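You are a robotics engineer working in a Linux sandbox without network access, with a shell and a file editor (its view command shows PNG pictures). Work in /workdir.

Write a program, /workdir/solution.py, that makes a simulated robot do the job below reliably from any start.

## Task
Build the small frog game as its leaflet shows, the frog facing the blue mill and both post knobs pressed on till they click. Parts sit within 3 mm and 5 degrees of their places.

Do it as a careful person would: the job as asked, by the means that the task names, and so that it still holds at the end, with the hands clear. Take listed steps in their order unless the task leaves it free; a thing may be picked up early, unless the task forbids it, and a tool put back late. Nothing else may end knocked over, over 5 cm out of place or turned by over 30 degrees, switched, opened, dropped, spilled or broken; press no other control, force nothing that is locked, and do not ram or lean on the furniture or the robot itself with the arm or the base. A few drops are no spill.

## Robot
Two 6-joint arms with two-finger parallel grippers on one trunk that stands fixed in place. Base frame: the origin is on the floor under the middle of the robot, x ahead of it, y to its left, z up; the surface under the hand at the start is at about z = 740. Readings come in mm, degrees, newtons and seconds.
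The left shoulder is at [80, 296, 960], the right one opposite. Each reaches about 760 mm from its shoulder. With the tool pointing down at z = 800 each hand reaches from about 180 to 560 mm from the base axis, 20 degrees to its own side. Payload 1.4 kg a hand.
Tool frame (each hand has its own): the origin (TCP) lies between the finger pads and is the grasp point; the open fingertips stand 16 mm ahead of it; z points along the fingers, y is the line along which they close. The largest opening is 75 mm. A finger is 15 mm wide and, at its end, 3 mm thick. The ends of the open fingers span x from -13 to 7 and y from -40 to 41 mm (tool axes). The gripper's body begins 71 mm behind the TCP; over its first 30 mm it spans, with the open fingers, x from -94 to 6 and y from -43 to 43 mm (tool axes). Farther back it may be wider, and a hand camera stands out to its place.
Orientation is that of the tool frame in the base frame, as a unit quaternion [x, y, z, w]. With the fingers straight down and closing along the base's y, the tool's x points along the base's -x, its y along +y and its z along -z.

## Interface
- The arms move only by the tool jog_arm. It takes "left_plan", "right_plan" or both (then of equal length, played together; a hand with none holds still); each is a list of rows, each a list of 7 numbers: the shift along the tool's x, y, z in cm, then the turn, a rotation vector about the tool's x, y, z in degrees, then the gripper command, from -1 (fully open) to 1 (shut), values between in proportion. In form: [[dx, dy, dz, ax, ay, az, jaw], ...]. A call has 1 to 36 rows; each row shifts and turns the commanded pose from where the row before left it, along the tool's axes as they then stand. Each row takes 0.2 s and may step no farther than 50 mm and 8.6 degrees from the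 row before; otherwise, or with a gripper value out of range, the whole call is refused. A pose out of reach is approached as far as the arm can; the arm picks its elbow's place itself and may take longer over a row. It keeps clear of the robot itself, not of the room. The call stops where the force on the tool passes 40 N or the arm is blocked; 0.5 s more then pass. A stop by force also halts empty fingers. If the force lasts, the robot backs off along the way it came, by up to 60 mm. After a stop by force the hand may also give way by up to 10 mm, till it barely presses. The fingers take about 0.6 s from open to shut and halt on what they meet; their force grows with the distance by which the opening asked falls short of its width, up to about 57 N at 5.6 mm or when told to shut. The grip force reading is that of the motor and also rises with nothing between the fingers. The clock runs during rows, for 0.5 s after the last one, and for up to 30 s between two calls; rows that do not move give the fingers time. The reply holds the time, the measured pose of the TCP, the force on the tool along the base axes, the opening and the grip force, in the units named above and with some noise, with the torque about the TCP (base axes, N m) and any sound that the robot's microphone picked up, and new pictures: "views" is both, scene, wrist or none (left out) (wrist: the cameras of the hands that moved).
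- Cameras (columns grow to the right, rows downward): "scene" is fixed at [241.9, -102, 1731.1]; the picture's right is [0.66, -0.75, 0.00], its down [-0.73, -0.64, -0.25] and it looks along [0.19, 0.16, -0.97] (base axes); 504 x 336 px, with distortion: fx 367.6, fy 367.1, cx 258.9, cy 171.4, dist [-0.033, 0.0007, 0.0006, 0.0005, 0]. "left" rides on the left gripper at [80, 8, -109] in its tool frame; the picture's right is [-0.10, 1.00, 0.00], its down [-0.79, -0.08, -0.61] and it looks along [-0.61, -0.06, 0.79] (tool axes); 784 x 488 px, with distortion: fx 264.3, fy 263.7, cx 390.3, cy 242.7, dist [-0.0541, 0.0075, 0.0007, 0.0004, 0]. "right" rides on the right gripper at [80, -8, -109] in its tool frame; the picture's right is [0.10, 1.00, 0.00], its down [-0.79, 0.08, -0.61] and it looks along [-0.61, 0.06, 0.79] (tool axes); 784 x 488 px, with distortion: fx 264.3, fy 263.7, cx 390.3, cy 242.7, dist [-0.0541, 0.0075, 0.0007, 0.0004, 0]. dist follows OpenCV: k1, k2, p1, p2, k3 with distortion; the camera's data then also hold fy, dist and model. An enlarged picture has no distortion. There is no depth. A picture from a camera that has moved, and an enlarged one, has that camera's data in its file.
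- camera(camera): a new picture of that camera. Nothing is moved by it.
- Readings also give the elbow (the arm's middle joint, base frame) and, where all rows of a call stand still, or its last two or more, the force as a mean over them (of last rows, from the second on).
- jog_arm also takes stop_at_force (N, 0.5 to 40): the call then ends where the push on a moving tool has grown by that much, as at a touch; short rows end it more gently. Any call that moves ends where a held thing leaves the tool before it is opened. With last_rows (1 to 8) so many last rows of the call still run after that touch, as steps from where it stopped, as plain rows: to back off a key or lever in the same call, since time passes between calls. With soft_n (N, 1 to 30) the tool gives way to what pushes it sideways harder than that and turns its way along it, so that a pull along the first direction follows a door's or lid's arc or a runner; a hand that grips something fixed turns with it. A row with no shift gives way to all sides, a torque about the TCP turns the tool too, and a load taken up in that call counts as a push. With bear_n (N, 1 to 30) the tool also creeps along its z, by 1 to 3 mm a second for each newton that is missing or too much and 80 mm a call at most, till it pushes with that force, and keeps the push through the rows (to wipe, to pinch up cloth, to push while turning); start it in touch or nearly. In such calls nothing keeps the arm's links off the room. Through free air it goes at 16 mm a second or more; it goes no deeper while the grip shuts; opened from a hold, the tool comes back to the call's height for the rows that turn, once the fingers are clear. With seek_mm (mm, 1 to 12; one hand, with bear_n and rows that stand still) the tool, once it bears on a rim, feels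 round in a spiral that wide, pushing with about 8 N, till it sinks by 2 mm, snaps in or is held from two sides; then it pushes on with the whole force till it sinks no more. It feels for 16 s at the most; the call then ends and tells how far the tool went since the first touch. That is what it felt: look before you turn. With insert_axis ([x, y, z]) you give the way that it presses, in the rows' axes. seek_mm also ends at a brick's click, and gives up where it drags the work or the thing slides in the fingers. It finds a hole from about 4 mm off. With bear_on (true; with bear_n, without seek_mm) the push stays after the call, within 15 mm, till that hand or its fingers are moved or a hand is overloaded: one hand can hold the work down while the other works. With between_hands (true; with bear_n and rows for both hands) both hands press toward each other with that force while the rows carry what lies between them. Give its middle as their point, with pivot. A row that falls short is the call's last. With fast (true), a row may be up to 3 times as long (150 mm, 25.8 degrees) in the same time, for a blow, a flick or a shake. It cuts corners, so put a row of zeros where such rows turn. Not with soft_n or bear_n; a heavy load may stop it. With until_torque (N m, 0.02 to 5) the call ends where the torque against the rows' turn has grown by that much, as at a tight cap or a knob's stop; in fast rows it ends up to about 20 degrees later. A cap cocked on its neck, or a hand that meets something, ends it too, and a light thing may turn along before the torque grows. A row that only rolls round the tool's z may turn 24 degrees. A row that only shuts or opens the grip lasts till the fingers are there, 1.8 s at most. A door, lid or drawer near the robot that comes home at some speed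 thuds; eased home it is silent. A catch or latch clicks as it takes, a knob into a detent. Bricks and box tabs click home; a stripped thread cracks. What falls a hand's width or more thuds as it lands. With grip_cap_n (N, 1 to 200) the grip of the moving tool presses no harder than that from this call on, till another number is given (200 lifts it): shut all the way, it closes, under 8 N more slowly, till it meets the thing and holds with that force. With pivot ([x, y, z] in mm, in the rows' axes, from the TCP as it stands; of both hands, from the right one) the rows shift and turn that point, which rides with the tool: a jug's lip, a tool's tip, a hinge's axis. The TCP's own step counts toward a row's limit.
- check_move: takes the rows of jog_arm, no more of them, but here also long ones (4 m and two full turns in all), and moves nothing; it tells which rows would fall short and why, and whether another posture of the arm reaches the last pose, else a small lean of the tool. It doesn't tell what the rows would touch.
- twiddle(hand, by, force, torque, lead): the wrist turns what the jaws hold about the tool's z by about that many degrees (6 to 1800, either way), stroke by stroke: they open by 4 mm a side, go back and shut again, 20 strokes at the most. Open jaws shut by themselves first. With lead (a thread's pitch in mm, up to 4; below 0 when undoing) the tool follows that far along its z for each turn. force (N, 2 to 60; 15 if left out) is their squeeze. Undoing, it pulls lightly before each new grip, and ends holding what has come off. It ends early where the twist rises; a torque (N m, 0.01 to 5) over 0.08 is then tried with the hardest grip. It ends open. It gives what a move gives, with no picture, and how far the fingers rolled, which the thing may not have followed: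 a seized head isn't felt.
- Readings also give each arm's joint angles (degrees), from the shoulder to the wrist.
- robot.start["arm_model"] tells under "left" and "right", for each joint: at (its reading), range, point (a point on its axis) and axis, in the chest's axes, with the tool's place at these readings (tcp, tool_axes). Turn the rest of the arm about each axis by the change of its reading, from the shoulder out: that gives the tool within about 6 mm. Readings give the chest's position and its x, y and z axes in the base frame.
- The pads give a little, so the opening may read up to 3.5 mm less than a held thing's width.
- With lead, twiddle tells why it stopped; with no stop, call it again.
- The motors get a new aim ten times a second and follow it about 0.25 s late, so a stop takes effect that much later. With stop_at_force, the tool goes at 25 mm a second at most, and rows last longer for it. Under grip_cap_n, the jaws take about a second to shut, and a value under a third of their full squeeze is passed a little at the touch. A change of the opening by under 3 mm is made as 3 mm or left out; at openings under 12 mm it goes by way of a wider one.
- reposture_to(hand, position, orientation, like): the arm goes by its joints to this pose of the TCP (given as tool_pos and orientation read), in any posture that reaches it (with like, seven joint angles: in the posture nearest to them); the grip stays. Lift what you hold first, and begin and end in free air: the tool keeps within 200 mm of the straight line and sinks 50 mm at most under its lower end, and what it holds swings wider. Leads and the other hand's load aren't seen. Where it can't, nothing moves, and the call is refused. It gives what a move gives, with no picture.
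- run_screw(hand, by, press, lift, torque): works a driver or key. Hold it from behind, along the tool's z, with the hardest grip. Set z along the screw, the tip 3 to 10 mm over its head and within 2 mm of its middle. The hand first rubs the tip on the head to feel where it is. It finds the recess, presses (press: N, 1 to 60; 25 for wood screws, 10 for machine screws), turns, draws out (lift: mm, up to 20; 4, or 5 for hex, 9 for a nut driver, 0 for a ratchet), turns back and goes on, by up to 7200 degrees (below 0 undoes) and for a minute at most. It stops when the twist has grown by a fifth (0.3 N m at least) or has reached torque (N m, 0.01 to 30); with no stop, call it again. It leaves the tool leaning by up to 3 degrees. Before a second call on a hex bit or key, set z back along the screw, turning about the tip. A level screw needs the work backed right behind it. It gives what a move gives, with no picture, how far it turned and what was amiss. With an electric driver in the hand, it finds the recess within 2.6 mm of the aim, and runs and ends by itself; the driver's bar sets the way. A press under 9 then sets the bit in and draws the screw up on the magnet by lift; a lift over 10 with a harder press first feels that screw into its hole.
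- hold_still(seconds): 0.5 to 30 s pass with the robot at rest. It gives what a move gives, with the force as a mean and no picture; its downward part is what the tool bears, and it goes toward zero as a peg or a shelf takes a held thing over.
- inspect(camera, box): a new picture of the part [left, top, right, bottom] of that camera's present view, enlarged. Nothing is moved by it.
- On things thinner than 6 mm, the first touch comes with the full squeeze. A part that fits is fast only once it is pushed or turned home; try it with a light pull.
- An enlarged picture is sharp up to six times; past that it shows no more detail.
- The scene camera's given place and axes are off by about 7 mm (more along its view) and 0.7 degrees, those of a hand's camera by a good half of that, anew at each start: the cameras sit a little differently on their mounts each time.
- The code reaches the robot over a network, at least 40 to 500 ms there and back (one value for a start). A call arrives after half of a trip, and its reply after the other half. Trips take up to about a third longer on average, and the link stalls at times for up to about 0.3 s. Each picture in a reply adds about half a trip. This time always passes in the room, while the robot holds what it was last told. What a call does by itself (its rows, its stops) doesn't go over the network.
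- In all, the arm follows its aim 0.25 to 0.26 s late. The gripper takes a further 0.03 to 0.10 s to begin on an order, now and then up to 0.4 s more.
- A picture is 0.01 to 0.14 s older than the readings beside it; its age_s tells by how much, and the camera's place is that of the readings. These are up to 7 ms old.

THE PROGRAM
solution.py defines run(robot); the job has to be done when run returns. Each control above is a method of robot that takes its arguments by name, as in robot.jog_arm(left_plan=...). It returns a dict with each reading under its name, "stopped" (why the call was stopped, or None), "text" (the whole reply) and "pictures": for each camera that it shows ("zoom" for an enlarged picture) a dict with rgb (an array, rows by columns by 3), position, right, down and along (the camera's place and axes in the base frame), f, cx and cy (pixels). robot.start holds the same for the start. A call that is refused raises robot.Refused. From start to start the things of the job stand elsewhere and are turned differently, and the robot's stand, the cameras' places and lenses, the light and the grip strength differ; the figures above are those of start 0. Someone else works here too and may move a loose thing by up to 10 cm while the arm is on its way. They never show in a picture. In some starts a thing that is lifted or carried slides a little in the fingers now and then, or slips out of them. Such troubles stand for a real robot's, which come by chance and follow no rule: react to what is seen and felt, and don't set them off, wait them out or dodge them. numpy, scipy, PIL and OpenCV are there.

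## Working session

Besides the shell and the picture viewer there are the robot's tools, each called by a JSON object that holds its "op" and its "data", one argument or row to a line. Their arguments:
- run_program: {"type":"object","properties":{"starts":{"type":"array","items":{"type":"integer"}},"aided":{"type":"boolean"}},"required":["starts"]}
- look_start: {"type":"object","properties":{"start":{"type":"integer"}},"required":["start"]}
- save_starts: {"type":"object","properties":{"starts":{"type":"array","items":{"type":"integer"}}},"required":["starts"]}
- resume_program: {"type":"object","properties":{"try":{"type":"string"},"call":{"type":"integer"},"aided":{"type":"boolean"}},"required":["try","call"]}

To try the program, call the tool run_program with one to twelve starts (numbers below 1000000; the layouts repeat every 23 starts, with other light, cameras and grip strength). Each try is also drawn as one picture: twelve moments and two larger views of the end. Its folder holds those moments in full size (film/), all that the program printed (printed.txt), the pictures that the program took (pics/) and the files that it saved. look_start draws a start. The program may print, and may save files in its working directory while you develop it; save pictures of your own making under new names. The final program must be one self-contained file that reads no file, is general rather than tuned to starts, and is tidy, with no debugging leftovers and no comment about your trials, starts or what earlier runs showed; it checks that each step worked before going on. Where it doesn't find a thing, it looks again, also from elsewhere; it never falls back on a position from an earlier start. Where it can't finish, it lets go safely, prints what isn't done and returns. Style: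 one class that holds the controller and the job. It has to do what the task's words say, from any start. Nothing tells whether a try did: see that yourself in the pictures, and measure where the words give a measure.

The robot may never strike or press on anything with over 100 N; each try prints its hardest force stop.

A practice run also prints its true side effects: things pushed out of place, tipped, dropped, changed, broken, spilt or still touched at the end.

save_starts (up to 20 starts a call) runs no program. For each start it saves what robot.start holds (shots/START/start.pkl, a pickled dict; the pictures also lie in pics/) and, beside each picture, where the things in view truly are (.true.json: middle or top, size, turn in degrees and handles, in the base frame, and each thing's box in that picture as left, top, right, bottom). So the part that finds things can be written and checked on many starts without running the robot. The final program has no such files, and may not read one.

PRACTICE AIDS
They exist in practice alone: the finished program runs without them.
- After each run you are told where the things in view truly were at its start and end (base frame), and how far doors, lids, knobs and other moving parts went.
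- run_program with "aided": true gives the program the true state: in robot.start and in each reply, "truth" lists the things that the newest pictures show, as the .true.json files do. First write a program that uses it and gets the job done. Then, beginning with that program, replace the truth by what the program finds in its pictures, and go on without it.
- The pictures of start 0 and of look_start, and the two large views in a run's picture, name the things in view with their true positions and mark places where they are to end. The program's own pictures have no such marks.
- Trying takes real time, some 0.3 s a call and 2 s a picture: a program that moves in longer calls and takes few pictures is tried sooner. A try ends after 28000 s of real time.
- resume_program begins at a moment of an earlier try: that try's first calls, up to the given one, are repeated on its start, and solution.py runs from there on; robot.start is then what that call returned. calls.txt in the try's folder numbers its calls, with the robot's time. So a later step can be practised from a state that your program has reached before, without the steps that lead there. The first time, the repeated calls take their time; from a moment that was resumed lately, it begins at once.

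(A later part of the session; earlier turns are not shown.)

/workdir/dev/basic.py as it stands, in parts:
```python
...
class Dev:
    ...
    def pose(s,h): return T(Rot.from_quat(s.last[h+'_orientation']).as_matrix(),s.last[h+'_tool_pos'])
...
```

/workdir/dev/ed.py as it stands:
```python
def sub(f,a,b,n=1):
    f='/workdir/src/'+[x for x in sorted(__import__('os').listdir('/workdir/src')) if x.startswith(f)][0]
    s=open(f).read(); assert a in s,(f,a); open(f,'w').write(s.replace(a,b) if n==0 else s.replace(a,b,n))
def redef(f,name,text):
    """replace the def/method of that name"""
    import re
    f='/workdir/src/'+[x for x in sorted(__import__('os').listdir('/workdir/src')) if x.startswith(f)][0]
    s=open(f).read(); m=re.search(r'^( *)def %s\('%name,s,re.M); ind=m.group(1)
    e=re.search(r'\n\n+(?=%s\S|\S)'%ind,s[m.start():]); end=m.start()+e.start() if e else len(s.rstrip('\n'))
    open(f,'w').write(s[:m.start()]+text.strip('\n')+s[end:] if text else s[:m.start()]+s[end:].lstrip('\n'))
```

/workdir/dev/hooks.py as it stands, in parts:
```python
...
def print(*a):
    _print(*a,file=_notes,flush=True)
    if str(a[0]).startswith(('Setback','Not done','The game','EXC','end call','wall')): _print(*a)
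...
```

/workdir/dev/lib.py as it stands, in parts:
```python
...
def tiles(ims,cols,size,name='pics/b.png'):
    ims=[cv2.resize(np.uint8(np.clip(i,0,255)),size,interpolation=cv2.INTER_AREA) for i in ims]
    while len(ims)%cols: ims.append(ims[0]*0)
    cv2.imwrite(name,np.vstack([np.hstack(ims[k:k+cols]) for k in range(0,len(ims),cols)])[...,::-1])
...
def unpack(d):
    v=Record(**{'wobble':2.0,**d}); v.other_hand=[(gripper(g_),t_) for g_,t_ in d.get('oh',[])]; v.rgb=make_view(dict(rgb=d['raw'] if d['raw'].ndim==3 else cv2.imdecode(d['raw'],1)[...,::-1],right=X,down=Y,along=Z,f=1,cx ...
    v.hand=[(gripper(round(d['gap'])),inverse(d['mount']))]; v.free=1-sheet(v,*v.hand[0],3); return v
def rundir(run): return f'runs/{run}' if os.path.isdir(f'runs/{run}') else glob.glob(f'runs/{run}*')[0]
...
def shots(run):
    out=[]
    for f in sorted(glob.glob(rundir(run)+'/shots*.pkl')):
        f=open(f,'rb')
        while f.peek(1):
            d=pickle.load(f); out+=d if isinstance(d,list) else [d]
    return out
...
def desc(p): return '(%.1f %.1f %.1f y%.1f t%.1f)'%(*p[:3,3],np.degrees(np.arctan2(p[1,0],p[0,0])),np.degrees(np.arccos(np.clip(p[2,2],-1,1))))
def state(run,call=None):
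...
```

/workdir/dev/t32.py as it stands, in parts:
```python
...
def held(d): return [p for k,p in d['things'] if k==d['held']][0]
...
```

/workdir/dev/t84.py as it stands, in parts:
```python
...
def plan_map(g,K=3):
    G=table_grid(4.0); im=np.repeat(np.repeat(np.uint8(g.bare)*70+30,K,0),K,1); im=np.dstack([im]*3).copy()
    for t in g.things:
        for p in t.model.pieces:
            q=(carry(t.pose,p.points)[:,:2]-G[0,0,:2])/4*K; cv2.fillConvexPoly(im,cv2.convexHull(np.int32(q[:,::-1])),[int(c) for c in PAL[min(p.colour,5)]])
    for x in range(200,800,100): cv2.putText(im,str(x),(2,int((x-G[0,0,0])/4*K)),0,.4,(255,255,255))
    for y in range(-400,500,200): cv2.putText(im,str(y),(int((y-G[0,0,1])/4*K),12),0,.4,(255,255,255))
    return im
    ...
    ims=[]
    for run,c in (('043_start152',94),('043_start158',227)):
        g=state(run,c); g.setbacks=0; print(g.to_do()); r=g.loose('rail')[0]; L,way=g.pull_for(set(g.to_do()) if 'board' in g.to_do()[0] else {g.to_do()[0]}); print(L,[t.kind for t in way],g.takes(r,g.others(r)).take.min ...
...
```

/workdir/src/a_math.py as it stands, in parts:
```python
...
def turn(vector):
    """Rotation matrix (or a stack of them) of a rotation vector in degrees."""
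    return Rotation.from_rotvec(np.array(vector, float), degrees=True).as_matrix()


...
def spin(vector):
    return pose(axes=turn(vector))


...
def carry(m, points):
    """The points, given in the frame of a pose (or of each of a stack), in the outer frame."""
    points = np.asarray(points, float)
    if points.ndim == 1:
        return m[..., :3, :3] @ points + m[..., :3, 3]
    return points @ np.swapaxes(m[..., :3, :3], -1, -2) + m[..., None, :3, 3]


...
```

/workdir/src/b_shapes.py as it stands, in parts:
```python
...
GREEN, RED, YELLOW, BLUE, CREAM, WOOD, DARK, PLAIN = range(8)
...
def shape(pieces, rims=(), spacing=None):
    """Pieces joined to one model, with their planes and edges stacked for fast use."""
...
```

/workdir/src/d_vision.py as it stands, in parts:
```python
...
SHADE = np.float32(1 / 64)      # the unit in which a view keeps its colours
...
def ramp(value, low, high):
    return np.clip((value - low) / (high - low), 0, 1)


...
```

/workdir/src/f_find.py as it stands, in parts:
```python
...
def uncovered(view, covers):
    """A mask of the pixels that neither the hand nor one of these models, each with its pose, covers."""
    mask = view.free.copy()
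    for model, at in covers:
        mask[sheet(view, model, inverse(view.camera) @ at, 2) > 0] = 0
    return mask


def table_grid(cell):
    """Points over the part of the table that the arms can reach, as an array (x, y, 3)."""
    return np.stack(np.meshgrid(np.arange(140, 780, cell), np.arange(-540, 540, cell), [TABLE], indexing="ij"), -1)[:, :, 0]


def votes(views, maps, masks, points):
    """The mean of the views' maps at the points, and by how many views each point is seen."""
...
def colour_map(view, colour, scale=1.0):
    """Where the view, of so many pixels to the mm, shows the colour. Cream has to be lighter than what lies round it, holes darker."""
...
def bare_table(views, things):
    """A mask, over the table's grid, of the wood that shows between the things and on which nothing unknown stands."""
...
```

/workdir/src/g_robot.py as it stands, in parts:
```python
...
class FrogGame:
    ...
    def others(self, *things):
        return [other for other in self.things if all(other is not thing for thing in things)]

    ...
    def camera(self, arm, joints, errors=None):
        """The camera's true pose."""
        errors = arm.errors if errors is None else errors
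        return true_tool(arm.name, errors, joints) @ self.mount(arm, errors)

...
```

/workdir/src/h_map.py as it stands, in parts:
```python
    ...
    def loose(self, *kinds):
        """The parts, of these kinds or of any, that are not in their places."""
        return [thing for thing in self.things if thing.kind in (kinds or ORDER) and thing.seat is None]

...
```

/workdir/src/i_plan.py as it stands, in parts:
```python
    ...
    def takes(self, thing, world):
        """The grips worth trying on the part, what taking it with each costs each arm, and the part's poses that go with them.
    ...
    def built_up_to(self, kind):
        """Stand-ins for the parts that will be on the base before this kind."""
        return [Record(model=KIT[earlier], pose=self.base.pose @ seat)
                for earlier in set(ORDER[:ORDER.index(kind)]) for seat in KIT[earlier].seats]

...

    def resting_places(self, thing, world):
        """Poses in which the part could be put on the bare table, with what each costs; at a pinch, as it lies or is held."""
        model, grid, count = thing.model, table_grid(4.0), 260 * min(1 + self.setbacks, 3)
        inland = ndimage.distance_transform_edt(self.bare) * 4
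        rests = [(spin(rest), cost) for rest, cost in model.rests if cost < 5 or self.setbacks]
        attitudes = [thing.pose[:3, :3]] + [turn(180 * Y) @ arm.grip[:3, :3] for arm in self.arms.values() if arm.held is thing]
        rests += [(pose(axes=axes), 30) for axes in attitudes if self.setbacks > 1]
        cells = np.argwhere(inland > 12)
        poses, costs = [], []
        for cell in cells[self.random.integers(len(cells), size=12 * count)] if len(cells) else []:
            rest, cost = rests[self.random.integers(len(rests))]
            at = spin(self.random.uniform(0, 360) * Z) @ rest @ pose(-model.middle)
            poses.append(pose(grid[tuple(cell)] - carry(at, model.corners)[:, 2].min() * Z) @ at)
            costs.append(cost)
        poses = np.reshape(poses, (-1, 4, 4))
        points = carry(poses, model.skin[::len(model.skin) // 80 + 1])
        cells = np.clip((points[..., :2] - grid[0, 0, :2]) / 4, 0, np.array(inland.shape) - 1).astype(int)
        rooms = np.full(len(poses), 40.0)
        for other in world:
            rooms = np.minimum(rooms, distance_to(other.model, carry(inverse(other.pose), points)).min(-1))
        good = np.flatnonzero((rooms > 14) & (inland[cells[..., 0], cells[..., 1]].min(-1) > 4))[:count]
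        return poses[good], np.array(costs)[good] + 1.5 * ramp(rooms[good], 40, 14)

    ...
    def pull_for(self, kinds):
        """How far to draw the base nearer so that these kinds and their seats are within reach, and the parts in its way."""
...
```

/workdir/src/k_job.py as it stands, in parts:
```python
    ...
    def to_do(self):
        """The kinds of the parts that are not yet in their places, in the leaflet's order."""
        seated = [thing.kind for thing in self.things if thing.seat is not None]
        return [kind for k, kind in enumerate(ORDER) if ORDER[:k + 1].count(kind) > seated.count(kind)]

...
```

```bash
cd /workdir && cat src/h_map.py; grep -n "def bare_table" -A32 src/f_find.py; cat dev/t48.py
```

```text
    # ------------------------------------------------------------ the map of the table

    def loose(self, *kinds):
        """The parts, of these kinds or of any, that are not in their places."""
        return [thing for thing in self.things if thing.kind in (kinds or ORDER) and thing.seat is None]

    def missing(self):
        """The kinds of the parts that are not on the map, each as often as it is lacking."""
        return [kind for k, kind in enumerate(ORDER) if ORDER[:k + 1].count(kind) > sum(t.kind == kind for t in self.things)]

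    def lose(self, thing, how):
        """Takes a part off the map, to be looked for round its last place."""
        self.things, self.lost_at = self.others(thing), carry(thing.pose, thing.model.middle)
        for arm in self.arms.values():
            arm.held = None if arm.held is thing else arm.held
        raise Trouble("the %s %s" % (thing.kind, how))

    def find_standing(self, model, views):
        """The pose in which the views show a large thing standing on the table, or None."""
        sights = [self.sight(view) for view in views]
        starts = standing_poses(model, views, [(self.base.model, self.base.pose)], 3)
        best = max((fit(model, start, sights, 10, count=300) for start in starts), key=lambda result: result.share * result.score)
        return levelled(best.pose) if best.share > 0.28 else None

    def find_boards(self, views):
        """Finds the boards' holder and what stands in each of its slots."""
        holder = self.find_standing(BOARDS, views)
        if holder is not None:
            boards = [self.add(kind, holder @ slot) for kind, slot in SLOTS]
            self.add("board holder", holder)
            for board in boards:
                sights = [self.sight(view, board) for view in views]
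                results = [fit(board.model, board.pose @ half, sights, 4, (2, 1), 300) for half in HALF_TURN]
                board.pose = max(results, key=lambda result: result.score).pose

    def find_slotted(self, views):
        """Maps the missing boards that stand in their slots."""
        for holder, (kind, slot) in itertools.product([thing for thing in self.things if thing.kind == "board holder"], SLOTS):
            at = holder.pose @ slot
            if kind in self.missing() and all(apart(at, board.pose)[0] > 25 for board in self.loose(kind)):
                starts = [at @ pose((x, y, 0)) @ half for x in range(-28, 29, 14) for y in (-10, -5, 0, 5, 10) for half in HALF_TURN]
                result = best_fit(KIT[kind], starts, [self.sight(view) for view in views], 6, (6, 3), 200)
                print("slotted", kind, round(result.share, 2), result.points, offset(at, result.pose))  # DEV
                if result.share > 0.35:
                    self.add(kind, result.pose)

    def spots_of(self, kinds, views):
        """Where the views show the colours of these parts, on the table or on the base: the likeliest places first."""
        def over_base(points):
            return (np.abs(carry(inverse(self.base.pose), points)[..., :2]) < self.base.model.high[:2]).all(-1)

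        spots = []
        for colour in sorted({KIT[kind].colour_of for kind in kinds}):
            covers = [(t.model, t.pose) for t in self.things if t.model.colour_of == colour or t.model.high[2] > 60]
            alike = [(shape([p]), t.pose) for t in self.things for p in t.model.pieces if p.colour == colour or t is self.base and p.colour == WOOD]
            found = colour_spots(views, colour, covers, 0, lambda points: ~over_base(points))
            found += [(point, 0.6 * strength) for point, strength in colour_spots(views, colour, alike, DECK, over_base)]
            found = [(point, strength * ramp(min(norm(point - at) for at in SHOULDER.values()), 760, 660)
                      * ramp(norm(point - self.base.pose[:3, 3]), 620, 380)) for point, strength in found]
            found.sort(key=lambda spot: -spot[1])
            wanted = sum(KIT[kind].colour_of == colour for kind in kinds)
            spots += [Record(colour=colour, point=point, rank=k - wanted, views=[]) for k, (point, strength) in enumerate(found) if strength > 0.12]
        seats = [(KIT[kind].colour_of, carry(self.base.pose @ KIT[kind].seats[k], KIT[kind].middle)) for kind in set(kinds) for k in self.free_seats(kind)]
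        return spots + [Record(colour=colour, point=point, rank=-1, views=[]) for colour, point in seats if norm(point - self.lost_at) < 30]

    def find_parts(self, views):
        """Looks closely at the spots where the views may show the missing parts, and maps those that it recognises."""
        spots = self.spots_of(self.missing(), views)
        for ranks in (range(-9, 0), range(0, 2), range(2, 5)):
            sizes = {KIT[kind].colour_of: max(44, 1.1 * KIT[kind].radius) for kind in sorted(self.missing(), key=lambda kind: KIT[kind].radius)}
            batch = [spot for spot in spots if spot.rank in ranks and spot.colour in sizes]
            if not batch:
                continue
            for arm, quality in self.tour(np.array([spot.point for spot in batch]), 2):
                for spot in itertools.compress(batch, quality > 0.15):
                    spot.views.append(self.zoom(arm, spot.point, sizes[spot.colour] + 4))
            results = []
            for spot in batch:
                sights = [self.sight(view) for view in spot.views[-3:]]
                covers = [(t.model, t.pose) for t in self.things if t.model.colour_of == spot.colour]
                blobs = [blob for blob in (blob_at(sight, spot.colour, spot.point, sizes[spot.colour], covers) for sight in sights) if blob.mask.any()]
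                kinds = [kind for kind in dict.fromkeys(ORDER) if KIT[kind].colour_of == spot.colour and KIT[kind].radius < sizes[spot.colour]]
                if blobs:
                    results.append(max(((recognise(KIT[kind], spot.point, blobs, sights, self.things), kind) for kind in kinds), key=lambda pair: pair[0].merit))
            for result, kind in sorted(results, key=lambda pair: -pair[0].merit):
                middle = carry(result.pose, KIT[kind].middle)
                print("spot", kind, round(result.merit, 2), middle.round())  # DEV
                if kind in self.missing() and result.merit > (0.4 - 0.03 * self.setbacks if kind == "knob" else 0.22) and all(
                        norm(middle - carry(t.pose, t.model.middle)) > 15 for t in self.things if t.kind == kind):
                    self.claim_seat(self.add(kind, settled(KIT[kind], right_way_up(kind, result.pose))))

    def claim_seat(self, thing):
        """Counts a part that was found in one of its places as seated; a knob has to have clicked there."""
        for k in self.free_seats(thing.kind):
            for at in self.base.pose @ thing.model.seats[k] @ thing.model.same:
                if in_place(thing.kind, thing.pose, at) and (thing.kind != "knob" or k in self.pressed):
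                    thing.pose, thing.seat = at, k
                    return

    def take_stock(self, views):
        """Maps the holders and all parts, and the bare table between them."""
        self.find_boards(views)
        for kind in ("rail", "peg holder"):
            at = self.find_standing(KIT[kind], views)
            if at is not None:
                self.add(kind, at)
        self.find_parts(views)
        self.bare = bare_table(views, self.things)

    def search(self, near):
        """Looks anew for the missing parts: round the point, then all over the table."""
        grid = table_grid(45).reshape(-1, 3)
        grid = grid[(grid[:, 0] > 180) & (grid[:, 0] < 700) & (np.abs(grid[:, 1]) < 450)]
        for points, most in ((grid[norm(grid[:, :2] - near[:2]) < 150], 4), (grid, 9)):
            views = [self.see(arm) for arm, _ in self.tour(points, 3, most=most)]
            self.check_map(views)
            self.find_slotted(views)
            self.find_parts(views)
            if not self.missing():
                return

    def check_map(self, views):
        """Follows the base and the holders if they have been moved, and forgets the parts that are no longer in their places."""
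        if not any(self.base_in(view) is not None for view in sorted(views, key=self.base_shows, reverse=True)[:3]):
            return
        for thing in list(self.things):
            sights = [self.sight(view, thing) for view in views]
            if thing is self.base or thing.seat is not None or thing.kind == "board holder" or any(arm.held is thing for arm in self.arms.values()):
                continue
            result = fit(thing.model, thing.pose, sights, 5, (3, 3), 300)
            if result.points > 60 and result.share < 0.2:
                self.things = self.others(thing)
                at = self.find_standing(thing.model, views) if hasattr(thing.model, "slices") else None
                if at is not None:
                    self.add(thing.kind, at)

    def base_shows(self, view):
        """How many points of the base's outline the view should show."""
        return len(visible_outline(view, self.base.model, inverse(view.camera) @ self.base.pose, view.hand, 200).points)

    def base_in(self, view):
        """The base's pose as this view has it, or None. The map follows it if it has been moved."""
        at = self.find_base(view)
        if at is not None and max(np.array(apart(self.base.pose, levelled(at))) / (MOVED, 3)) > 1:
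            print("base moved", offset(self.base.pose, at))  # DEV
            self.move_base(levelled(at))
        return at
239:def bare_table(views, things):
240-    """A mask, over the table's grid, of the wood that shows between the things and on which nothing unknown stands."""
241-    grid = table_grid(4.0)
242-    covers = [(thing.model, thing.pose) for thing in things]
243-    maps = (ramp(colour_map(view, WOOD), 0, 0.3) for view in views)
244-    wood, seen = votes(views, maps, [uncovered(view, covers) for view in views], grid)
245-    feet = np.vstack([carry(thing.pose, thing.model.corners) for thing in things])
246-    inside = ((grid[..., :2] > feet[:, :2].min(0)) & (grid[..., :2] < feet[:, :2].max(0))).all(-1)
247-    return inside & (ndimage.median_filter(np.where(seen < 0.5, 1, wood), 5) > 0.3)
exec(open('dev/t21.py').read().split("if __name")[0])
def why(g,th,n=7,askew=False):
    print('---',th.kind,desc(th.pose@pose(th.model.middle)))
    gr=grips_of(th.kind,askew); T=((th.pose@th.model.same)[:,None]@gr.pose).reshape(-1,4,4); W=np.tile(gr.width,len(th.model.same)); D=np.tile(gr.depth,len(th.model.same)); out=[]
    for h in HANDS:
        a=g.arms[h]; J=g.joints(a,T); lw=np.array([leeway(h,g.joints(a,t)) for t in (T,raised(T,30),T@BACK)]); ok=np.flatnonzero(lw[0]>-3)
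        for k in ok[::len(ok)//400+1]:
            r=g.hand_room(T[k:k+1],opening_for(W[k]),g.others(th))[0]; out.append((min(lw[:,k].min()-1,r),h,k,J[k],lw[:,k],r))
    for s,h,k,j,lw,r in sorted(out,key=lambda o:-o[0])[:n]:
        print(h,'w%d d%d'%(W[k],D[k]),j.round(),lw.round(1),'room %.1f'%r,[(t.kind,round(float(x),1)) for t in g.others(th) for x in g.hand_room(T[k:k+1],opening_for(W[k]),[t]) if x<min(3,g.hand_room(T[k:k+1],opening_for(W[k]),[])[0]-.01)])
if __name__=='__main__':
    g=world(7); g.things=[t for t in g.things if t.kind!='bridge']; why(g,g.loose('rail')[0])
    g=world(16); why(g,g.loose('bridge')[0]); why(g,g.loose('bridge')[1],2)
    g=world(22); why(g,g.loose('bridge')[0],4); why(g,g.loose('bridge')[1],4)
    for st in (11,18):
        g=world(st); g.move_base(pose(-(42 if st==11 else 90)*X)@g.base.pose); why(g,g.loose('sun')[0],4); print(g.takes(g.loose('sun')[0],g.others(g.loose('sun')[0])).take.min(0))
```

```bash
cd /workdir && export OMP_NUM_THREADS=1; ls runs/043_start152/state_* runs/043_start158/state_* | tr '\n' ' ' | sed 's#runs/043_start##g'; sed -i "s/('043_start152',94),('043_start158',227)/('043_start152',131),('043_start158',200)/" dev/t84.py; python3 dev/t84.py
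```

```text
152/state_068.pkl 152/state_081.pkl 152/state_094.pkl 152/state_108.pkl 152/state_131.pkl 152/state_146.pkl 152/state_160.pkl 152/state_174.pkl 158/state_093.pkl 158/state_106.pkl 158/state_119.pkl 158/state_137.pkl 158/state_149.pkl 158/state_163.pkl 158/state_175.pkl 158/state_190.pkl 158/state_200.pkl 158/state_214.pkl 158/state_224.pkl 158/state_227.pkl 158/state_242.pkl 158/state_246.pkl 158/state_249.pkl 158/state_255.pkl 158/state_278.pkl 158/state_290.pkl 158/state_305.pkl 158/state_321.pkl 158/state_335.pkl 158/state_349.pkl 158/state_363.pkl 158/state_378.pkl 158/state_392.pkl 158/state_403.pkl 158/state_426.pkl 158/state_440.pkl 158/state_452.pkl 158/state_466.pkl 158/state_477.pkl 158/state_494.pkl 158/state_517.pkl 158/state_537.pkl 158/state_545.pkl ['mill', 'bridge', 'bridge', 'side board', 'side board', 'back board', 'rail', 'knob', 'knob', 'sun']Traceback (most recent call last):
  File "/workdir/dev/t84.py", line 13, in <module>
    g=state(run,c); g.setbacks=0; print(g.to_do()); r=g.loose('rail')[0]; L,way=g.pull_for(set(g.to_do()) if 'board' in g.to_do()[0] else {g.to_do()[0]}); print(L,[t.kind for t in way],g.takes(r,g.others(r)).take.min(0))
                                                      ~~~~~~~~~~~~~~~^^^
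IndexError: list index out of range
```

```bash
cd /workdir && grep -n -i "setback\|plan\|step\|pull" runs/043_start152/notes.txt | head -50; echo; grep -n -i "setback\|plan\|step\|pull" runs/043_start158/notes.txt | head -70; cat dev/hooks.py
```

```text
38:Setback: no hand can get at the rail
40:Setback: the rail cannot be got at as it seems to lie
44:Setback: no hand can get at the rail
46:Setback: no hand can get at the mill
48:Setback: the rail cannot be got at as it seems to lie
52:Setback: no hand can get at the rail
54:Setback: no hand can get at the rail
56:Setback: the mill cannot be got at as it seems to lie
60:Setback: no hand can get at the rail
62:Setback: no hand can get at the rail
64:Setback: the rail cannot be got at as it seems to lie
68:Setback: no hand can get at the mill

54:Setback: no hand can get at the rail
62:Setback: there is nowhere to put the rail
77:Setback: there is nowhere to put the rail
80:Setback: the rail has slipped out of the fingers
86:Setback: the rail does not lie as it seemed to
90:Setback: the rail does not lie as it seemed to
95:Setback: the rail is not where it was
115:Setback: no hand can get at the rail
117:Setback: the rail cannot be got at as it seems to lie
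121:Setback: no hand can get at the rail
149:Setback: no hand can get at the rail
151:Setback: the rail cannot be got at as it seems to lie
155:Setback: no hand can get at the rail
175:Setback: no hand can get at the rail
177:Setback: the rail cannot be got at as it seems to lie
181:Setback: no hand can get at the rail
211:Setback: no hand can get at the rail
213:Setback: the rail cannot be got at as it seems to lie
219:Setback: no hand can get at the rail
221:Setback: no hand can get at the back board
223:Setback: the rail cannot be got at as it seems to lie
229:Setback: no hand can get at the rail
231:Setback: no hand can get at the rail
233:Setback: the back board cannot be got at as it seems to lie
237:Setback: no hand can get at the rail
239:Setback: no hand can get at the rail
241:Setback: the rail cannot be got at as it seems to lie
245:Setback: no hand can get at the back board
import pickle, time, os, traceback
np.set_printoptions(precision=1,suppress=True,linewidth=200,legacy='1.25')
T0=time.time()
_print=print; _notes=open('notes.txt','w')
def print(*a):
    _print(*a,file=_notes,flush=True)
    if str(a[0]).startswith(('Setback','Not done','The game','EXC','end call','wall')): _print(*a)
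_mv=make_view
def make_view(p,b=np.ones(3)):
    v=_mv(p,b); v.raw=cv2.imencode('.jpg',np.uint8(p['rgb'])[...,::-1],[cv2.IMWRITE_JPEG_QUALITY,90,cv2.IMWRITE_JPEG_SAMPLING_FACTOR,cv2.IMWRITE_JPEG_SAMPLING_FACTOR_444])[1]; return v
def pack(v): return {**{k:x for k,x in vars(v).items() if k not in('like','arm','hand','other_hand','rgb','free')},'oh':[(round(v.arm.other.gap),v.other_hand[0][1])],'arm':v.arm.name,'balance':v.arm.balance,'mount':inverse(v.hand[0][1]),'gap':v.gap}
class Logged:
    def __init__(s,r): s.r=r; s.start=r.start; s.Refused=r.Refused; s.log=[]; s.g=None
    def __getattr__(s,name):
        def call(**k):
            out=getattr(s.r,name)(**k); s.log.append((name,k,{a:b for a,b in out.items() if a!='pictures'},s.g and {h:a.aim for h,a in s.g.arms.items()})); return out
        return call
def describe(p): return '(%.0f %.0f %.0f y%.0f t%.0f)'%(*p[:3,3],np.degrees(np.arctan2(p[1,0],p[0,0])),np.degrees(np.arccos(np.clip(p[2,2],-1,1))))
class Dev(FrogGame):
    shots=[]
    def view_of(s,arm,picture):
        v=FrogGame.view_of(s,arm,picture); v.gap=arm.gap
        pickle.dump(dict(pack(v),call=len(s.robot.log),things=[(t.kind,t.pose) for t in s.things],held=arm.held and arm.held.kind),open('shots%d.pkl'%(len(s.robot.log)//250),'ab')); del v.raw; return v
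    def save(s):
        d={k:v for k,v in vars(s).items() if k not in('robot','reply','sightings','arms','things','base') and not callable(v)}
        d['things']=[{k:v for k,v in vars(t).items() if k!='model'} for t in s.things]
        d['arms']={h:{k:v for k,v in vars(a).items() if k not in('other','view','held')} for h,a in s.arms.items()}
        d['holds']={h:[t is a.held for t in s.things].index(True) for h,a in s.arms.items() if a.held}
        pickle.dump(d,open('state_%03d.pkl'%len(s.robot.log),'wb'))
    def load(s,path,see=True):
        d=pickle.load(open(path,'rb'))
        for h,a in d.pop('arms').items(): vars(s.arms[h]).update(a)
        s.things=[Record(model=KIT[t['kind']],**t) for t in d.pop('things')]; s.base=[t for t in s.things if t.kind=='base'][0]
        for h,i in d.pop('holds',{}).items(): s.arms[h].held=s.things[i]
        vars(s).update(d)
        if see:
            for a in s.arms.values(): s.see(a)
    def pick(s,m):
        s.save(); T=m.start@m.grip.pose
        print('== call %d t=%.0f cpu=%.0f PICK %s %s w%.0f d%.0f sq%d c%.1f tilt %.0f from %s to %s'%(len(s.robot.log),s.reply['clock'],time.process_time(),m.thing.kind,m.arm.name,m.grip.width,m.grip.depth,m.grip.square,m.cost,np.degrees(np.arccos(-T[2,2])),describe(m.start),m.seat if m.seat is not None else describe(m.goal)))
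        FrogGame.pick(s,m)
    def put(s,*a,**k):
        s.save(); print('  -- put, call',len(s.robot.log)); FrogGame.put(s,*a,**k)
    def search(s,*a):
        s.save(); print('  -- search, call',len(s.robot.log)); FrogGame.search(s,*a)
    def pull_base(s,*a):
        s.save(); print('== PULL call',len(s.robot.log),a); FrogGame.pull_base(s,*a)
    def attempt(s,*a):
        ok=FrogGame.attempt(s,*a)
        if not ok: print('   (call %d)'%len(s.robot.log))
        return ok
    def take_stock(s,views):
        print('survey',len(views),len(s.sightings),round(s.misfit),s.base_moves,s.reply['clock']); FrogGame.take_stock(s,views); print('stock',' '.join(t.kind+describe(t.pose@pose(t.model.middle)) for t in s.things),'missing',s.missing()); s.save()
def dev_run(robot,job):
    L=Logged(robot); resume='arm_model' not in robot.start or 'scene' not in robot.start.get('pictures',{})
    if resume: L.start=pickle.load(open('/workdir/runs/%s/log.pkl'%RESUME[0],'rb'))[0]; L.log=[('',{},{},None)]*RESUME[1]
    g=L.g=Dev(L); g.resumed=resume
    if resume: g.load('/workdir/runs/%s/state_%03d.pkl'%RESUME); g.resumed=True
    try: job(g)
    except Exception as e: print("EXC",repr(e),[(f.name,f.lineno) for f in traceback.extract_tb(e.__traceback__)][2:])
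    finally:
        print('end call %d t=%.0f cpu=%.0f'%(len(L.log),g.reply.get('clock',0),time.process_time()))
        print('wall %.0f mem %d'%(time.time()-T0,__import__('resource').getrusage(0).ru_maxrss//1024))
        pickle.dump((L.start,L.log),open('log.pkl','wb'))
```

```bash
cd /workdir && export OMP_NUM_THREADS=1; cat > dev/t85.py <<'E'
exec(open('dev/t84.py').read().split("if __name__=='__main__':\n    ims")[0])
def s152():
    g=state('043_start152',108); r=state('043_start152',94).loose('rail')[0]
    if not g.loose('rail'): g.things.append(r)
    return g
if __name__=='__main__':
    ims=[]
    for g in (s152(),state('043_start158',200)):
        g.setbacks=0; print(g.to_do()); r=g.loose('rail')[0]; L,way=g.pull_for(set(g.to_do()) if 'board' in g.to_do()[0] else {g.to_do()[0]}); print(L,[t.kind for t in way],g.takes(r,g.others(r)).take.min(0))
        coming=[Record(model=g.base.model,pose=pose(-(L+8)*X)@g.base.pose)]; P,_=g.resting_places(r,g.others(r)+g.built_up_to('rail')+coming); print(len(P),[desc(p) for p in P[:8]])
        ims.append(plan_map(g))
    tiles(ims,2,ims[0].shape[1::-1])
E
python3 dev/t85.py; grep -n "def table_grid" -A6 src/f_find.py; grep -n "rests" src/c_kit.py
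```

```text
['frog', 'mill', 'bridge', 'bridge', 'side board', 'side board', 'back board', 'rail', 'knob', 'knob', 'sun']
0 [] [3.38 3.51]
2 ['(632.0 144.0 740.0 y92.3 t0.0)', '(640.0 124.0 740.0 y89.8 t0.0)']
['bridge', 'bridge', 'side board', 'side board', 'back board', 'rail', 'knob', 'knob', 'sun']
28 ['rail'] [0.01 0.  ]
1 ['(528.0 68.0 740.0 y0.3 t0.0)']
32:def table_grid(cell):
33-    """Points over the part of the table that the arms can reach, as an array (x, y, 3)."""
34-    return np.stack(np.meshgrid(np.arange(140, 780, cell), np.arange(-540, 540, cell), [TABLE], indexing="ij"), -1)[:, :, 0]
35-
36-
37-def votes(views, maps, masks, points):
38-    """The mean of the views' maps at the points, and by how many views each point is seen."""
105:# rests: turns from upright in which it may be put on the table, each with a cost.
113:        rests=[(UPRIGHT, 1), (31 * X, 2), (-157 * X, 2)] + [((6, s * 36, 0), 1.5) for s in (1, -1)] + [(s * 111 * Y, 2) for s in (1, -1)],
118:        seats=[pose((0, -50, DECK + 22.5 - 12.7))], plays=(0 * X, 45 * X), lift=9, rests=[(UPRIGHT, 0)],
122:        rests=[(UPRIGHT, 2.5), (90 * X, 0), (180 * X, 0.7), (90 * Y, 1.5)], twins=(180 * X, 90 * Y, -90 * Y),
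127:        seats=[pose((x, 0, DECK), turn(90 * Z)) for x in (99, -99)], lift=30, rests=[(UPRIGHT, 1)], glancing=9,
131:        seats=[pose((0, 84, DECK))], lift=90, rests=[(UPRIGHT, 1.5)],
134:        rail_shape(), GREEN, HALF_TURN, slices=((GREEN, 10),), seats=[pose((0, 84, RAIL))], lift=23, rests=[(UPRIGHT, 0)],
138:        rests=[(UPRIGHT, 0), (90 * X, 9)], pinches=[((0, 0, 14), X, 22.3, 0)]),
141:        rests=[(UPRIGHT, 2), (92 * X, 0.3)], twins=[a * Y for a in range(30, 360, 30)], hub=(0, 0, 32.9),
```

View /workdir/pics/b.png

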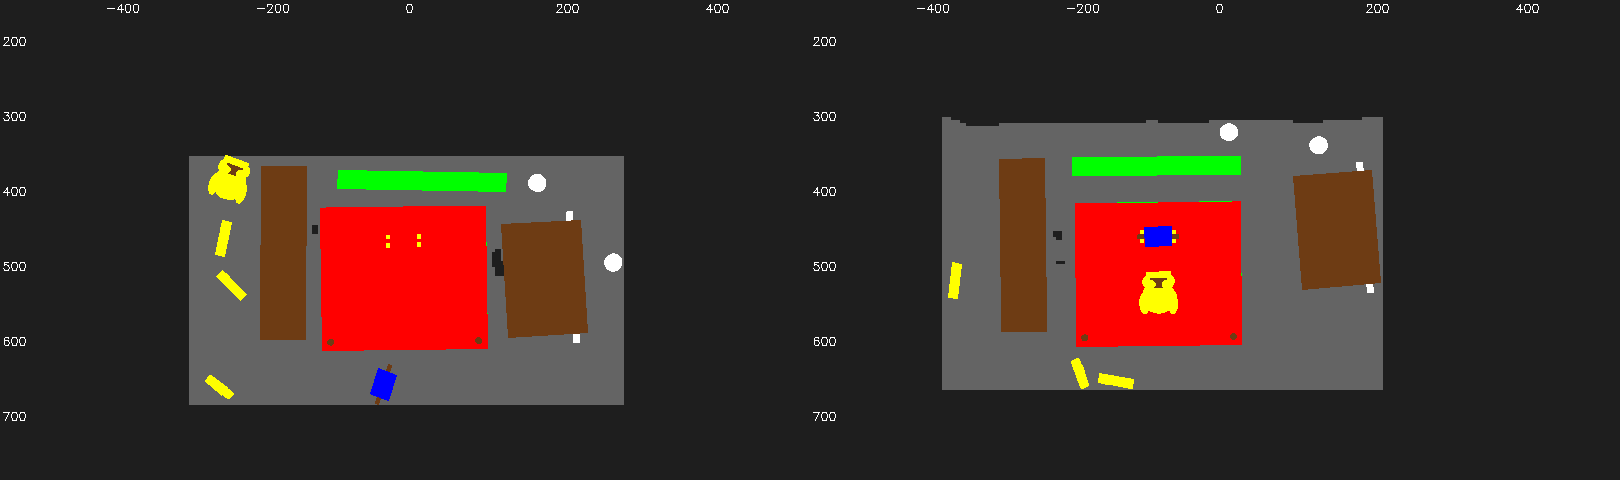

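```bash
cd /workdir && ls shots/14 shots/14/pics | head -20; ls runs/043_start152 | head -30
```

```text
shots/14:
pics
start.pkl

shots/14/pics:
000_left.json
000_left.png
000_left.true.json
000_right.json
000_right.png
000_right.true.json
000_scene.json
000_scene.png
000_scene.true.json
calls.txt
film
film.png
log.pkl
notes.txt
pics
printed.txt
shots0.pkl
solution.py
state_068.pkl
state_081.pkl
state_094.pkl
state_108.pkl
state_131.pkl
state_146.pkl
state_160.pkl
state_174.pkl
```

```bash
cd /workdir && export OMP_NUM_THREADS=1; cat > dev/t86.py <<'E'
exec(open('dev/lib.py').read())
# orthophoto of the table from the survey views
def survey_views(run):
    g=state(run,int(sorted(glob.glob(rundir(run)+'/state_*.pkl'))[0][-7:-4])); c=int(sorted(glob.glob(rundir(run)+'/state_*.pkl'))[0][-7:-4]); V=[]
    for d in shots(run):
        if d['call']<=c and d['dist'] is not None:
            v=unpack(d); v.arm=g.arms[d['arm']]; v.camera=g.camera(v.arm,v.joints); V.append(v)
    return g,V[2:]
def ortho(g,V,K=2):
    G=table_grid(4.0); cov=[uncovered(v,[(t.model,t.pose) for t in g.things]) for v in V]
    ch=[votes(V,[v.rgb[...,k].astype(np.float32) for v in V],cov,G) for k in range(3)]
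    im=np.dstack([c[0] for c in ch])*SHADE*(ch[0][1]>.3)[...,None]
    wood,seen=votes(V,(ramp(colour_map(v,WOOD),0,.3) for v in V),cov,G)
    im2=np.dstack([wood*255,wood*255,g.bare*255])
    return np.uint8(np.clip(im,0,255)),np.uint8(im2)
if __name__=='__main__':
    ims=[]
    for r in sys.argv[1:]:
        g,V=survey_views(r); ims+=ortho(g,V); print(r,len(V))
    tiles(ims,4,(405,240))
E
python3 dev/t86.py 043_start152 043_start158 043_start156 043_start151 043_start146 043_start140 043_start138 043_start159 042_start131 042_start136; sed -n 1,75p src/f_find.py
```

```text
043_start152 20
043_start158 21
043_start156 20
043_start151 20
043_start146 20
043_start140 20
043_start138 20
043_start159 20
042_start131 20
042_start136 20
# ---------------------------------------------------------------- finding things

TURNS = Rotation.random(12000, random_state=0).as_matrix()


def sheet(view, model, at, grow=0):
    """A mask of the pixels that the model covers; it lies at that pose in the camera's frame."""
    mask = np.zeros(view.rgb.shape[:2], np.uint8)
    for piece in model.pieces:
        points = carry(at, piece.points)
        if points[:, 2].max() > 20:
            pixels = np.clip(project(view, points), -4000, 4000)
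            cv2.fillConvexPoly(mask, cv2.convexHull(np.int32(np.round(pixels))), 1)
    return cv2.dilate(mask, np.ones((2 * grow + 1,) * 2, np.uint8))


def grey_balance(view, tool):
    """Gains for the three colours that make the grey fingers look grey and the scene of middling brightness."""
    mask = sheet(view, shape(fingers(WIDEST, FINGER[:3])), inverse(view.camera) @ tool)
    grey = np.median(view.rgb[cv2.erode(mask, np.ones((25, 25), np.uint8)) > 0] * SHADE + 2, 0)
    return grey[1] / grey * np.clip(95 / np.median(view.rgb[:200, :, 1] * SHADE), 0.7, 2.2)


def uncovered(view, covers):
    """A mask of the pixels that neither the hand nor one of these models, each with its pose, covers."""
    mask = view.free.copy()
    for model, at in covers:
        mask[sheet(view, model, inverse(view.camera) @ at, 2) > 0] = 0
    return mask


def table_grid(cell):
    """Points over the part of the table that the arms can reach, as an array (x, y, 3)."""
    return np.stack(np.meshgrid(np.arange(140, 780, cell), np.arange(-540, 540, cell), [TABLE], indexing="ij"), -1)[:, :, 0]


def votes(views, maps, masks, points):
    """The mean of the views' maps at the points, and by how many views each point is seen."""
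    total, count = 0.0, 0.0
    for view, values, mask in zip(views, maps, masks):
        inside = carry(inverse(view.camera), points)
        pixels = project(view, inside)
        seen = within(view, pixels, 2) & (inside[..., 2] > 0.45 * norm(inside)) & (norm(inside) < 620)
        seen = seen * sample(mask, pixels)
        total, count = total + seen * sample(values, pixels), count + seen
    return total / np.maximum(count, 1e-6), count


def colour_map(view, colour, scale=1.0):
    """Where the view, of so many pixels to the mm, shows the colour. Cream has to be lighter than what lies round it, holes darker."""
    values = np.ascontiguousarray(likeness(view.rgb * SHADE)[..., colour])
    light = view.rgb[..., 1] * SHADE + 5
    if colour == CREAM:
        return values * ramp(light / cv2.morphologyEx(light, cv2.MORPH_OPEN, np.ones((int(22 * scale) * 2 + 1,) * 2)), 1.2, 1.55)
    if colour == DARK:
        return ramp(light / cv2.morphologyEx(light, cv2.MORPH_CLOSE, np.ones((19, 19))), 0.75, 0.4)
    return values


def standing_poses(model, views, covers, count):
    """Upright poses on the table at which the model's level slices, each (colour, z), best match the views."""
    cell = 4.0
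    grid = table_grid(cell)
    side = np.arange(-int(model.radius / cell) - 4, int(model.radius / cell) + 5) * cell
    patch = np.stack(np.meshgrid(side, side, [0.0], indexing="ij"), -1)[:, :, 0]
    masks = [uncovered(view, covers) for view in views]
    scores, yaws = 0.0, np.arange(0, 360 // len(model.same), 3)
    for colour, z in model.slices:
        mean, seen = votes(views, [colour_map(view, colour) for view in views], masks, grid + z * Z)
        if colour == DARK:
            depth = norm(patch[:, :, None, :2] - model.holes).min(-1) - 4
        else:
            depth = depth_in([p for p in model.pieces if p.colour == colour], patch + z * Z)
        inside, beside = ramp(depth, 2, -2), (depth > 5) & (depth < 17)
        stamp = np.float32(inside / inside.sum() - beside / beside.sum())
```

View /workdir/pics/b.png

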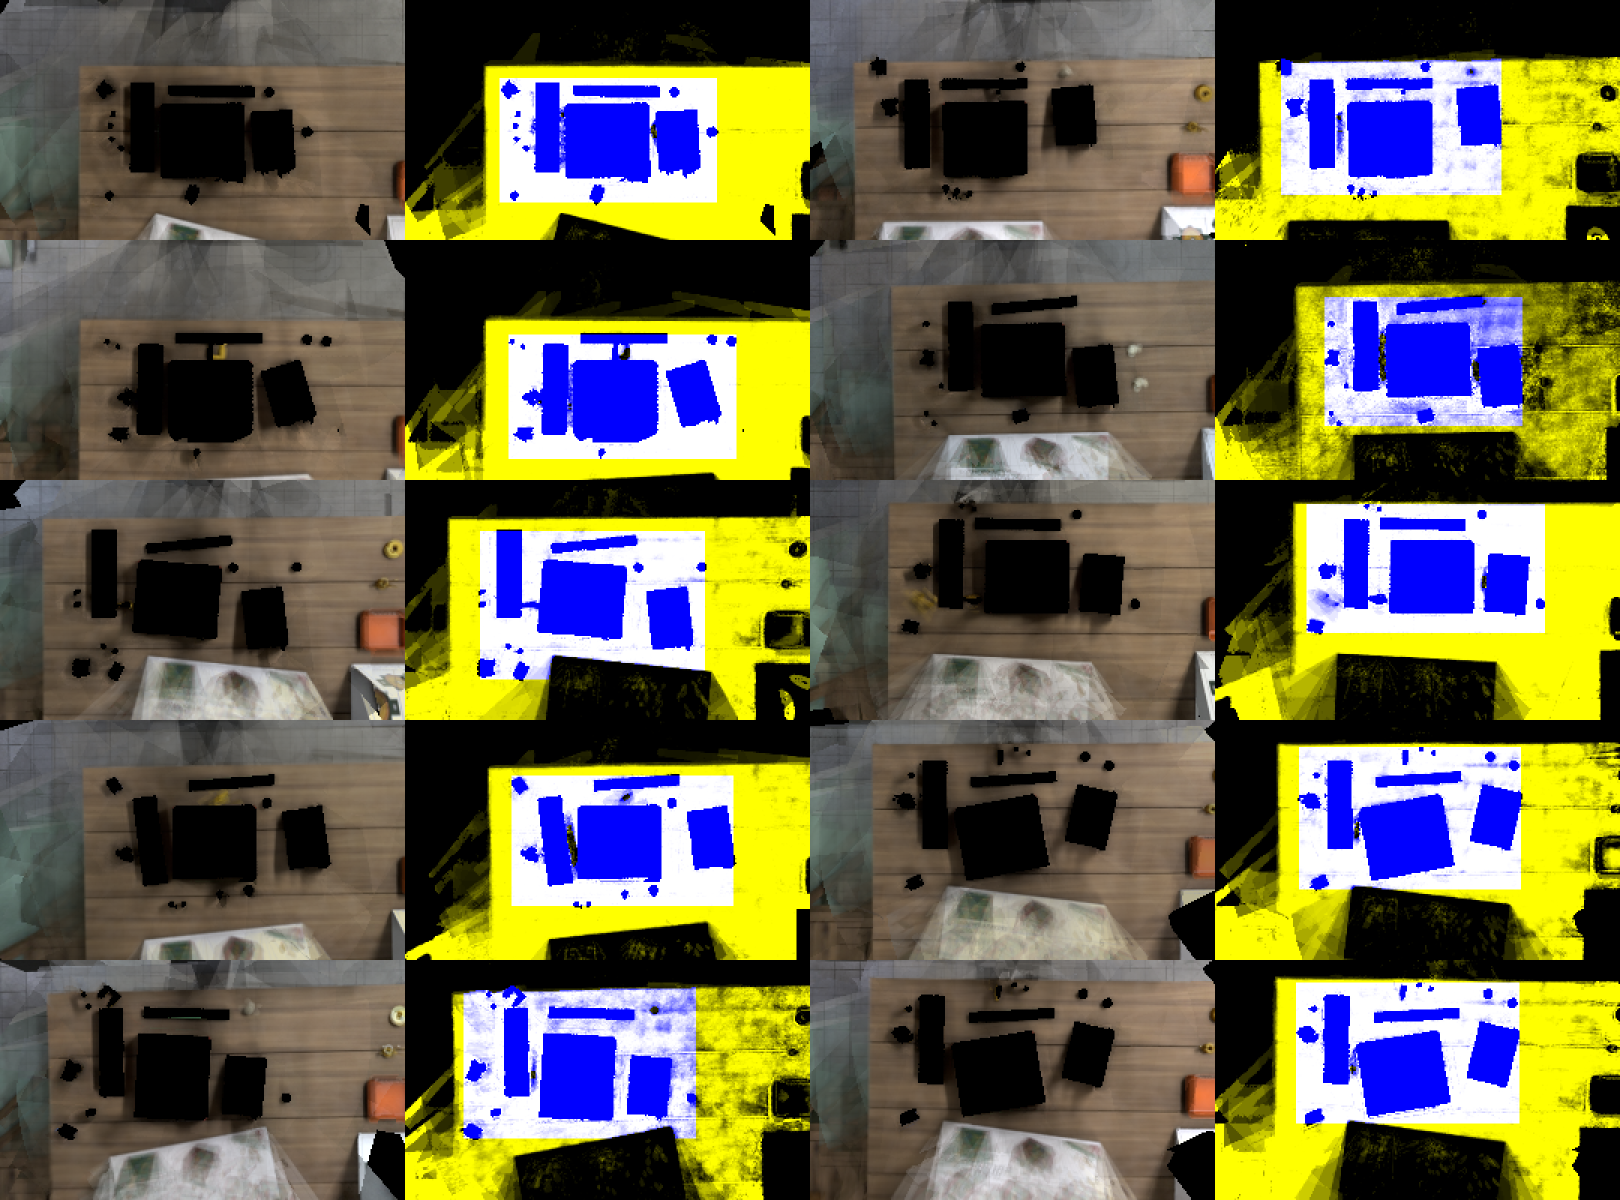

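```bash
cd /workdir && export OMP_NUM_THREADS=1; cat > /tmp/e.py <<'E'
exec(open('/workdir/dev/ed.py').read())
redef('f','bare_table','''def bare_table(views, things):
    """A mask, over the table's grid, of the wood on which nothing unknown stands: between the things and, well within its edges, beside them."""
    grid = table_grid(4.0)
    covers = [(thing.model, thing.pose) for thing in things]
    maps = (ramp(colour_map(view, WOOD), 0, 0.3) for view in views)
    shares, seen = votes(views, maps, [uncovered(view, covers) for view in views], grid)
    feet = np.vstack([carry(thing.pose, thing.model.corners) for thing in things])[:, :2]
    beyond = np.maximum(feet.min(0) - grid[..., :2], grid[..., :2] - feet.max(0)).max(-1)
    wood = ndimage.median_filter(np.where(seen < 0.5, beyond < 12, shares), 7) > 0.2
    lanes = wood[(beyond < 0).any(1)].mean(0) > 0.6
    return wood & (beyond < 0) | (ndimage.distance_transform_edt(wood & lanes) * 4 > 25 + beyond / 3) & (beyond < 130)


def footprints(things):
    """A mask, over the table's grid, of where the things stand."""
    grid = table_grid(4.0)
    mask = np.zeros(grid.shape[:2], np.uint8)
    for thing in things:
        for piece in thing.model.pieces:
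            cells = (carry(thing.pose, piece.points) - grid[0, 0])[:, 1::-1] / 4
            cv2.fillConvexPoly(mask, cv2.convexHull(np.int32(np.round(cells))), 1)
    return mask > 0
''')
redef('i','resting_places','''    def resting_places(self, thing, world):
        """Poses in which the part could be put on the bare table, with what each costs; at a pinch, as it lies or is held."""
        model, grid, random = thing.model, table_grid(4.0), np.random.default_rng(self.setbacks)
        inland, clear = (ndimage.distance_transform_edt(mask) * 4 for mask in (self.bare, ~footprints(world)))
        attitudes = [thing.pose[:3, :3]] + [turn(180 * Y) @ arm.grip[:3, :3] for arm in self.arms.values() if arm.held is thing]
        rests = [(turn(rest), cost) for rest, cost in model.rests if cost < 5 or self.setbacks]
        rests += [(axes, 30) for axes in attitudes if self.setbacks > 1]
        lying = np.array([pose(axes=axes) @ pose(-model.middle) for axes, _ in rests])
        lying[:, 2, 3] -= carry(lying, model.corners)[..., 2].min(-1)
        spots = random.permutation(np.repeat(grid[(inland > 12) & (clear > 20)], 3, 0))[:12000]
        which = random.integers(len(rests), size=len(spots))
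        poses = pose(spots) @ spin(np.outer(random.uniform(0, 360, len(spots)), Z)) @ lying[which]
        points = carry(poses, model.skin[::len(model.skin) // 60 + 1])
        cells = tuple(np.clip(np.round((points - grid[0, 0])[..., :2] / 4), 0, np.array(clear.shape) - 1).astype(int).T)
        rooms, margins = clear[cells].min(0), inland[cells].min(0)
        good = np.flatnonzero((rooms > 15) & (margins > 4))[:260 * min(1 + self.setbacks, 3)]
        return poses[good], (np.array([cost for _, cost in rests])[which] + 1.5 * ramp(rooms, 40, 14) + 0.6 * ramp(margins, 30, 4))[good]
''')
E
python3 /tmp/e.py; grep -n "^def pose" -A22 src/a_math.py; cat > dev/t87.py <<'E'
exec(open('dev/t85.py').read().split("if __name__=='__main__':\n    ims=[]\n    for g")[0]); exec(open('dev/t86.py').read().split("# orthophoto")[1].split('\n',1)[1].split("if __name__")[0])
ims=[]
for r in sys.argv[1:]:
    g,V=survey_views(r); g.bare=bare_table(V,g.things); g.setbacks=0; im=plan_map(g,2); rl=g.loose('rail')[0]; t=time.time(); P,c=g.resting_places(rl,g.others(rl)); print(r,len(P),round(time.time()-t,2)); G=table_grid(4.0)
    for p in P[np.argsort(c)[:25]]:
        q=(carry(p,np.array([110*X,-110*X]))-G[0,0])[:,1::-1]/2; cv2.line(im,tuple(np.int32(q[0])),tuple(np.int32(q[1])),(0,255,255))
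    ims.append(im)
tiles(ims,3,(540,320))
E
python3 dev/t87.py 043_start152 043_start158 043_start156 043_start151 043_start146 043_start140 043_start138 043_start159 042_start131
```

```text
35:def pose(place=(0, 0, 0), axes=np.eye(3)):
36-    out = np.zeros(np.broadcast_shapes(np.shape(place)[:-1], np.shape(axes)[:-2]) + (4, 4))
37-    out[..., :3, :3], out[..., :3, 3], out[..., 3, 3] = axes, place, 1
38-    return out
39-
40-
41-def spin(vector):
42-    return pose(axes=turn(vector))
43-
44-
45-def inverse(m):
46-    axes = np.swapaxes(m[..., :3, :3], -1, -2)
47-    return pose(-(axes @ m[..., :3, 3:])[..., 0], axes)
48-
49-
50-def carry(m, points):
51-    """The points, given in the frame of a pose (or of each of a stack), in the outer frame."""
52-    points = np.asarray(points, float)
53-    if points.ndim == 1:
54-        return m[..., :3, :3] @ points + m[..., :3, 3]
55-    return points @ np.swapaxes(m[..., :3, :3], -1, -2) + m[..., None, :3, 3]
56-
57-
043_start152 260 0.04
043_start158 260 0.05
043_start156 260 0.04
043_start151 115 0.04
043_start146 260 0.03
043_start140 260 0.03
043_start138 260 0.03
043_start159 260 0.03
042_start131 260 0.03
```

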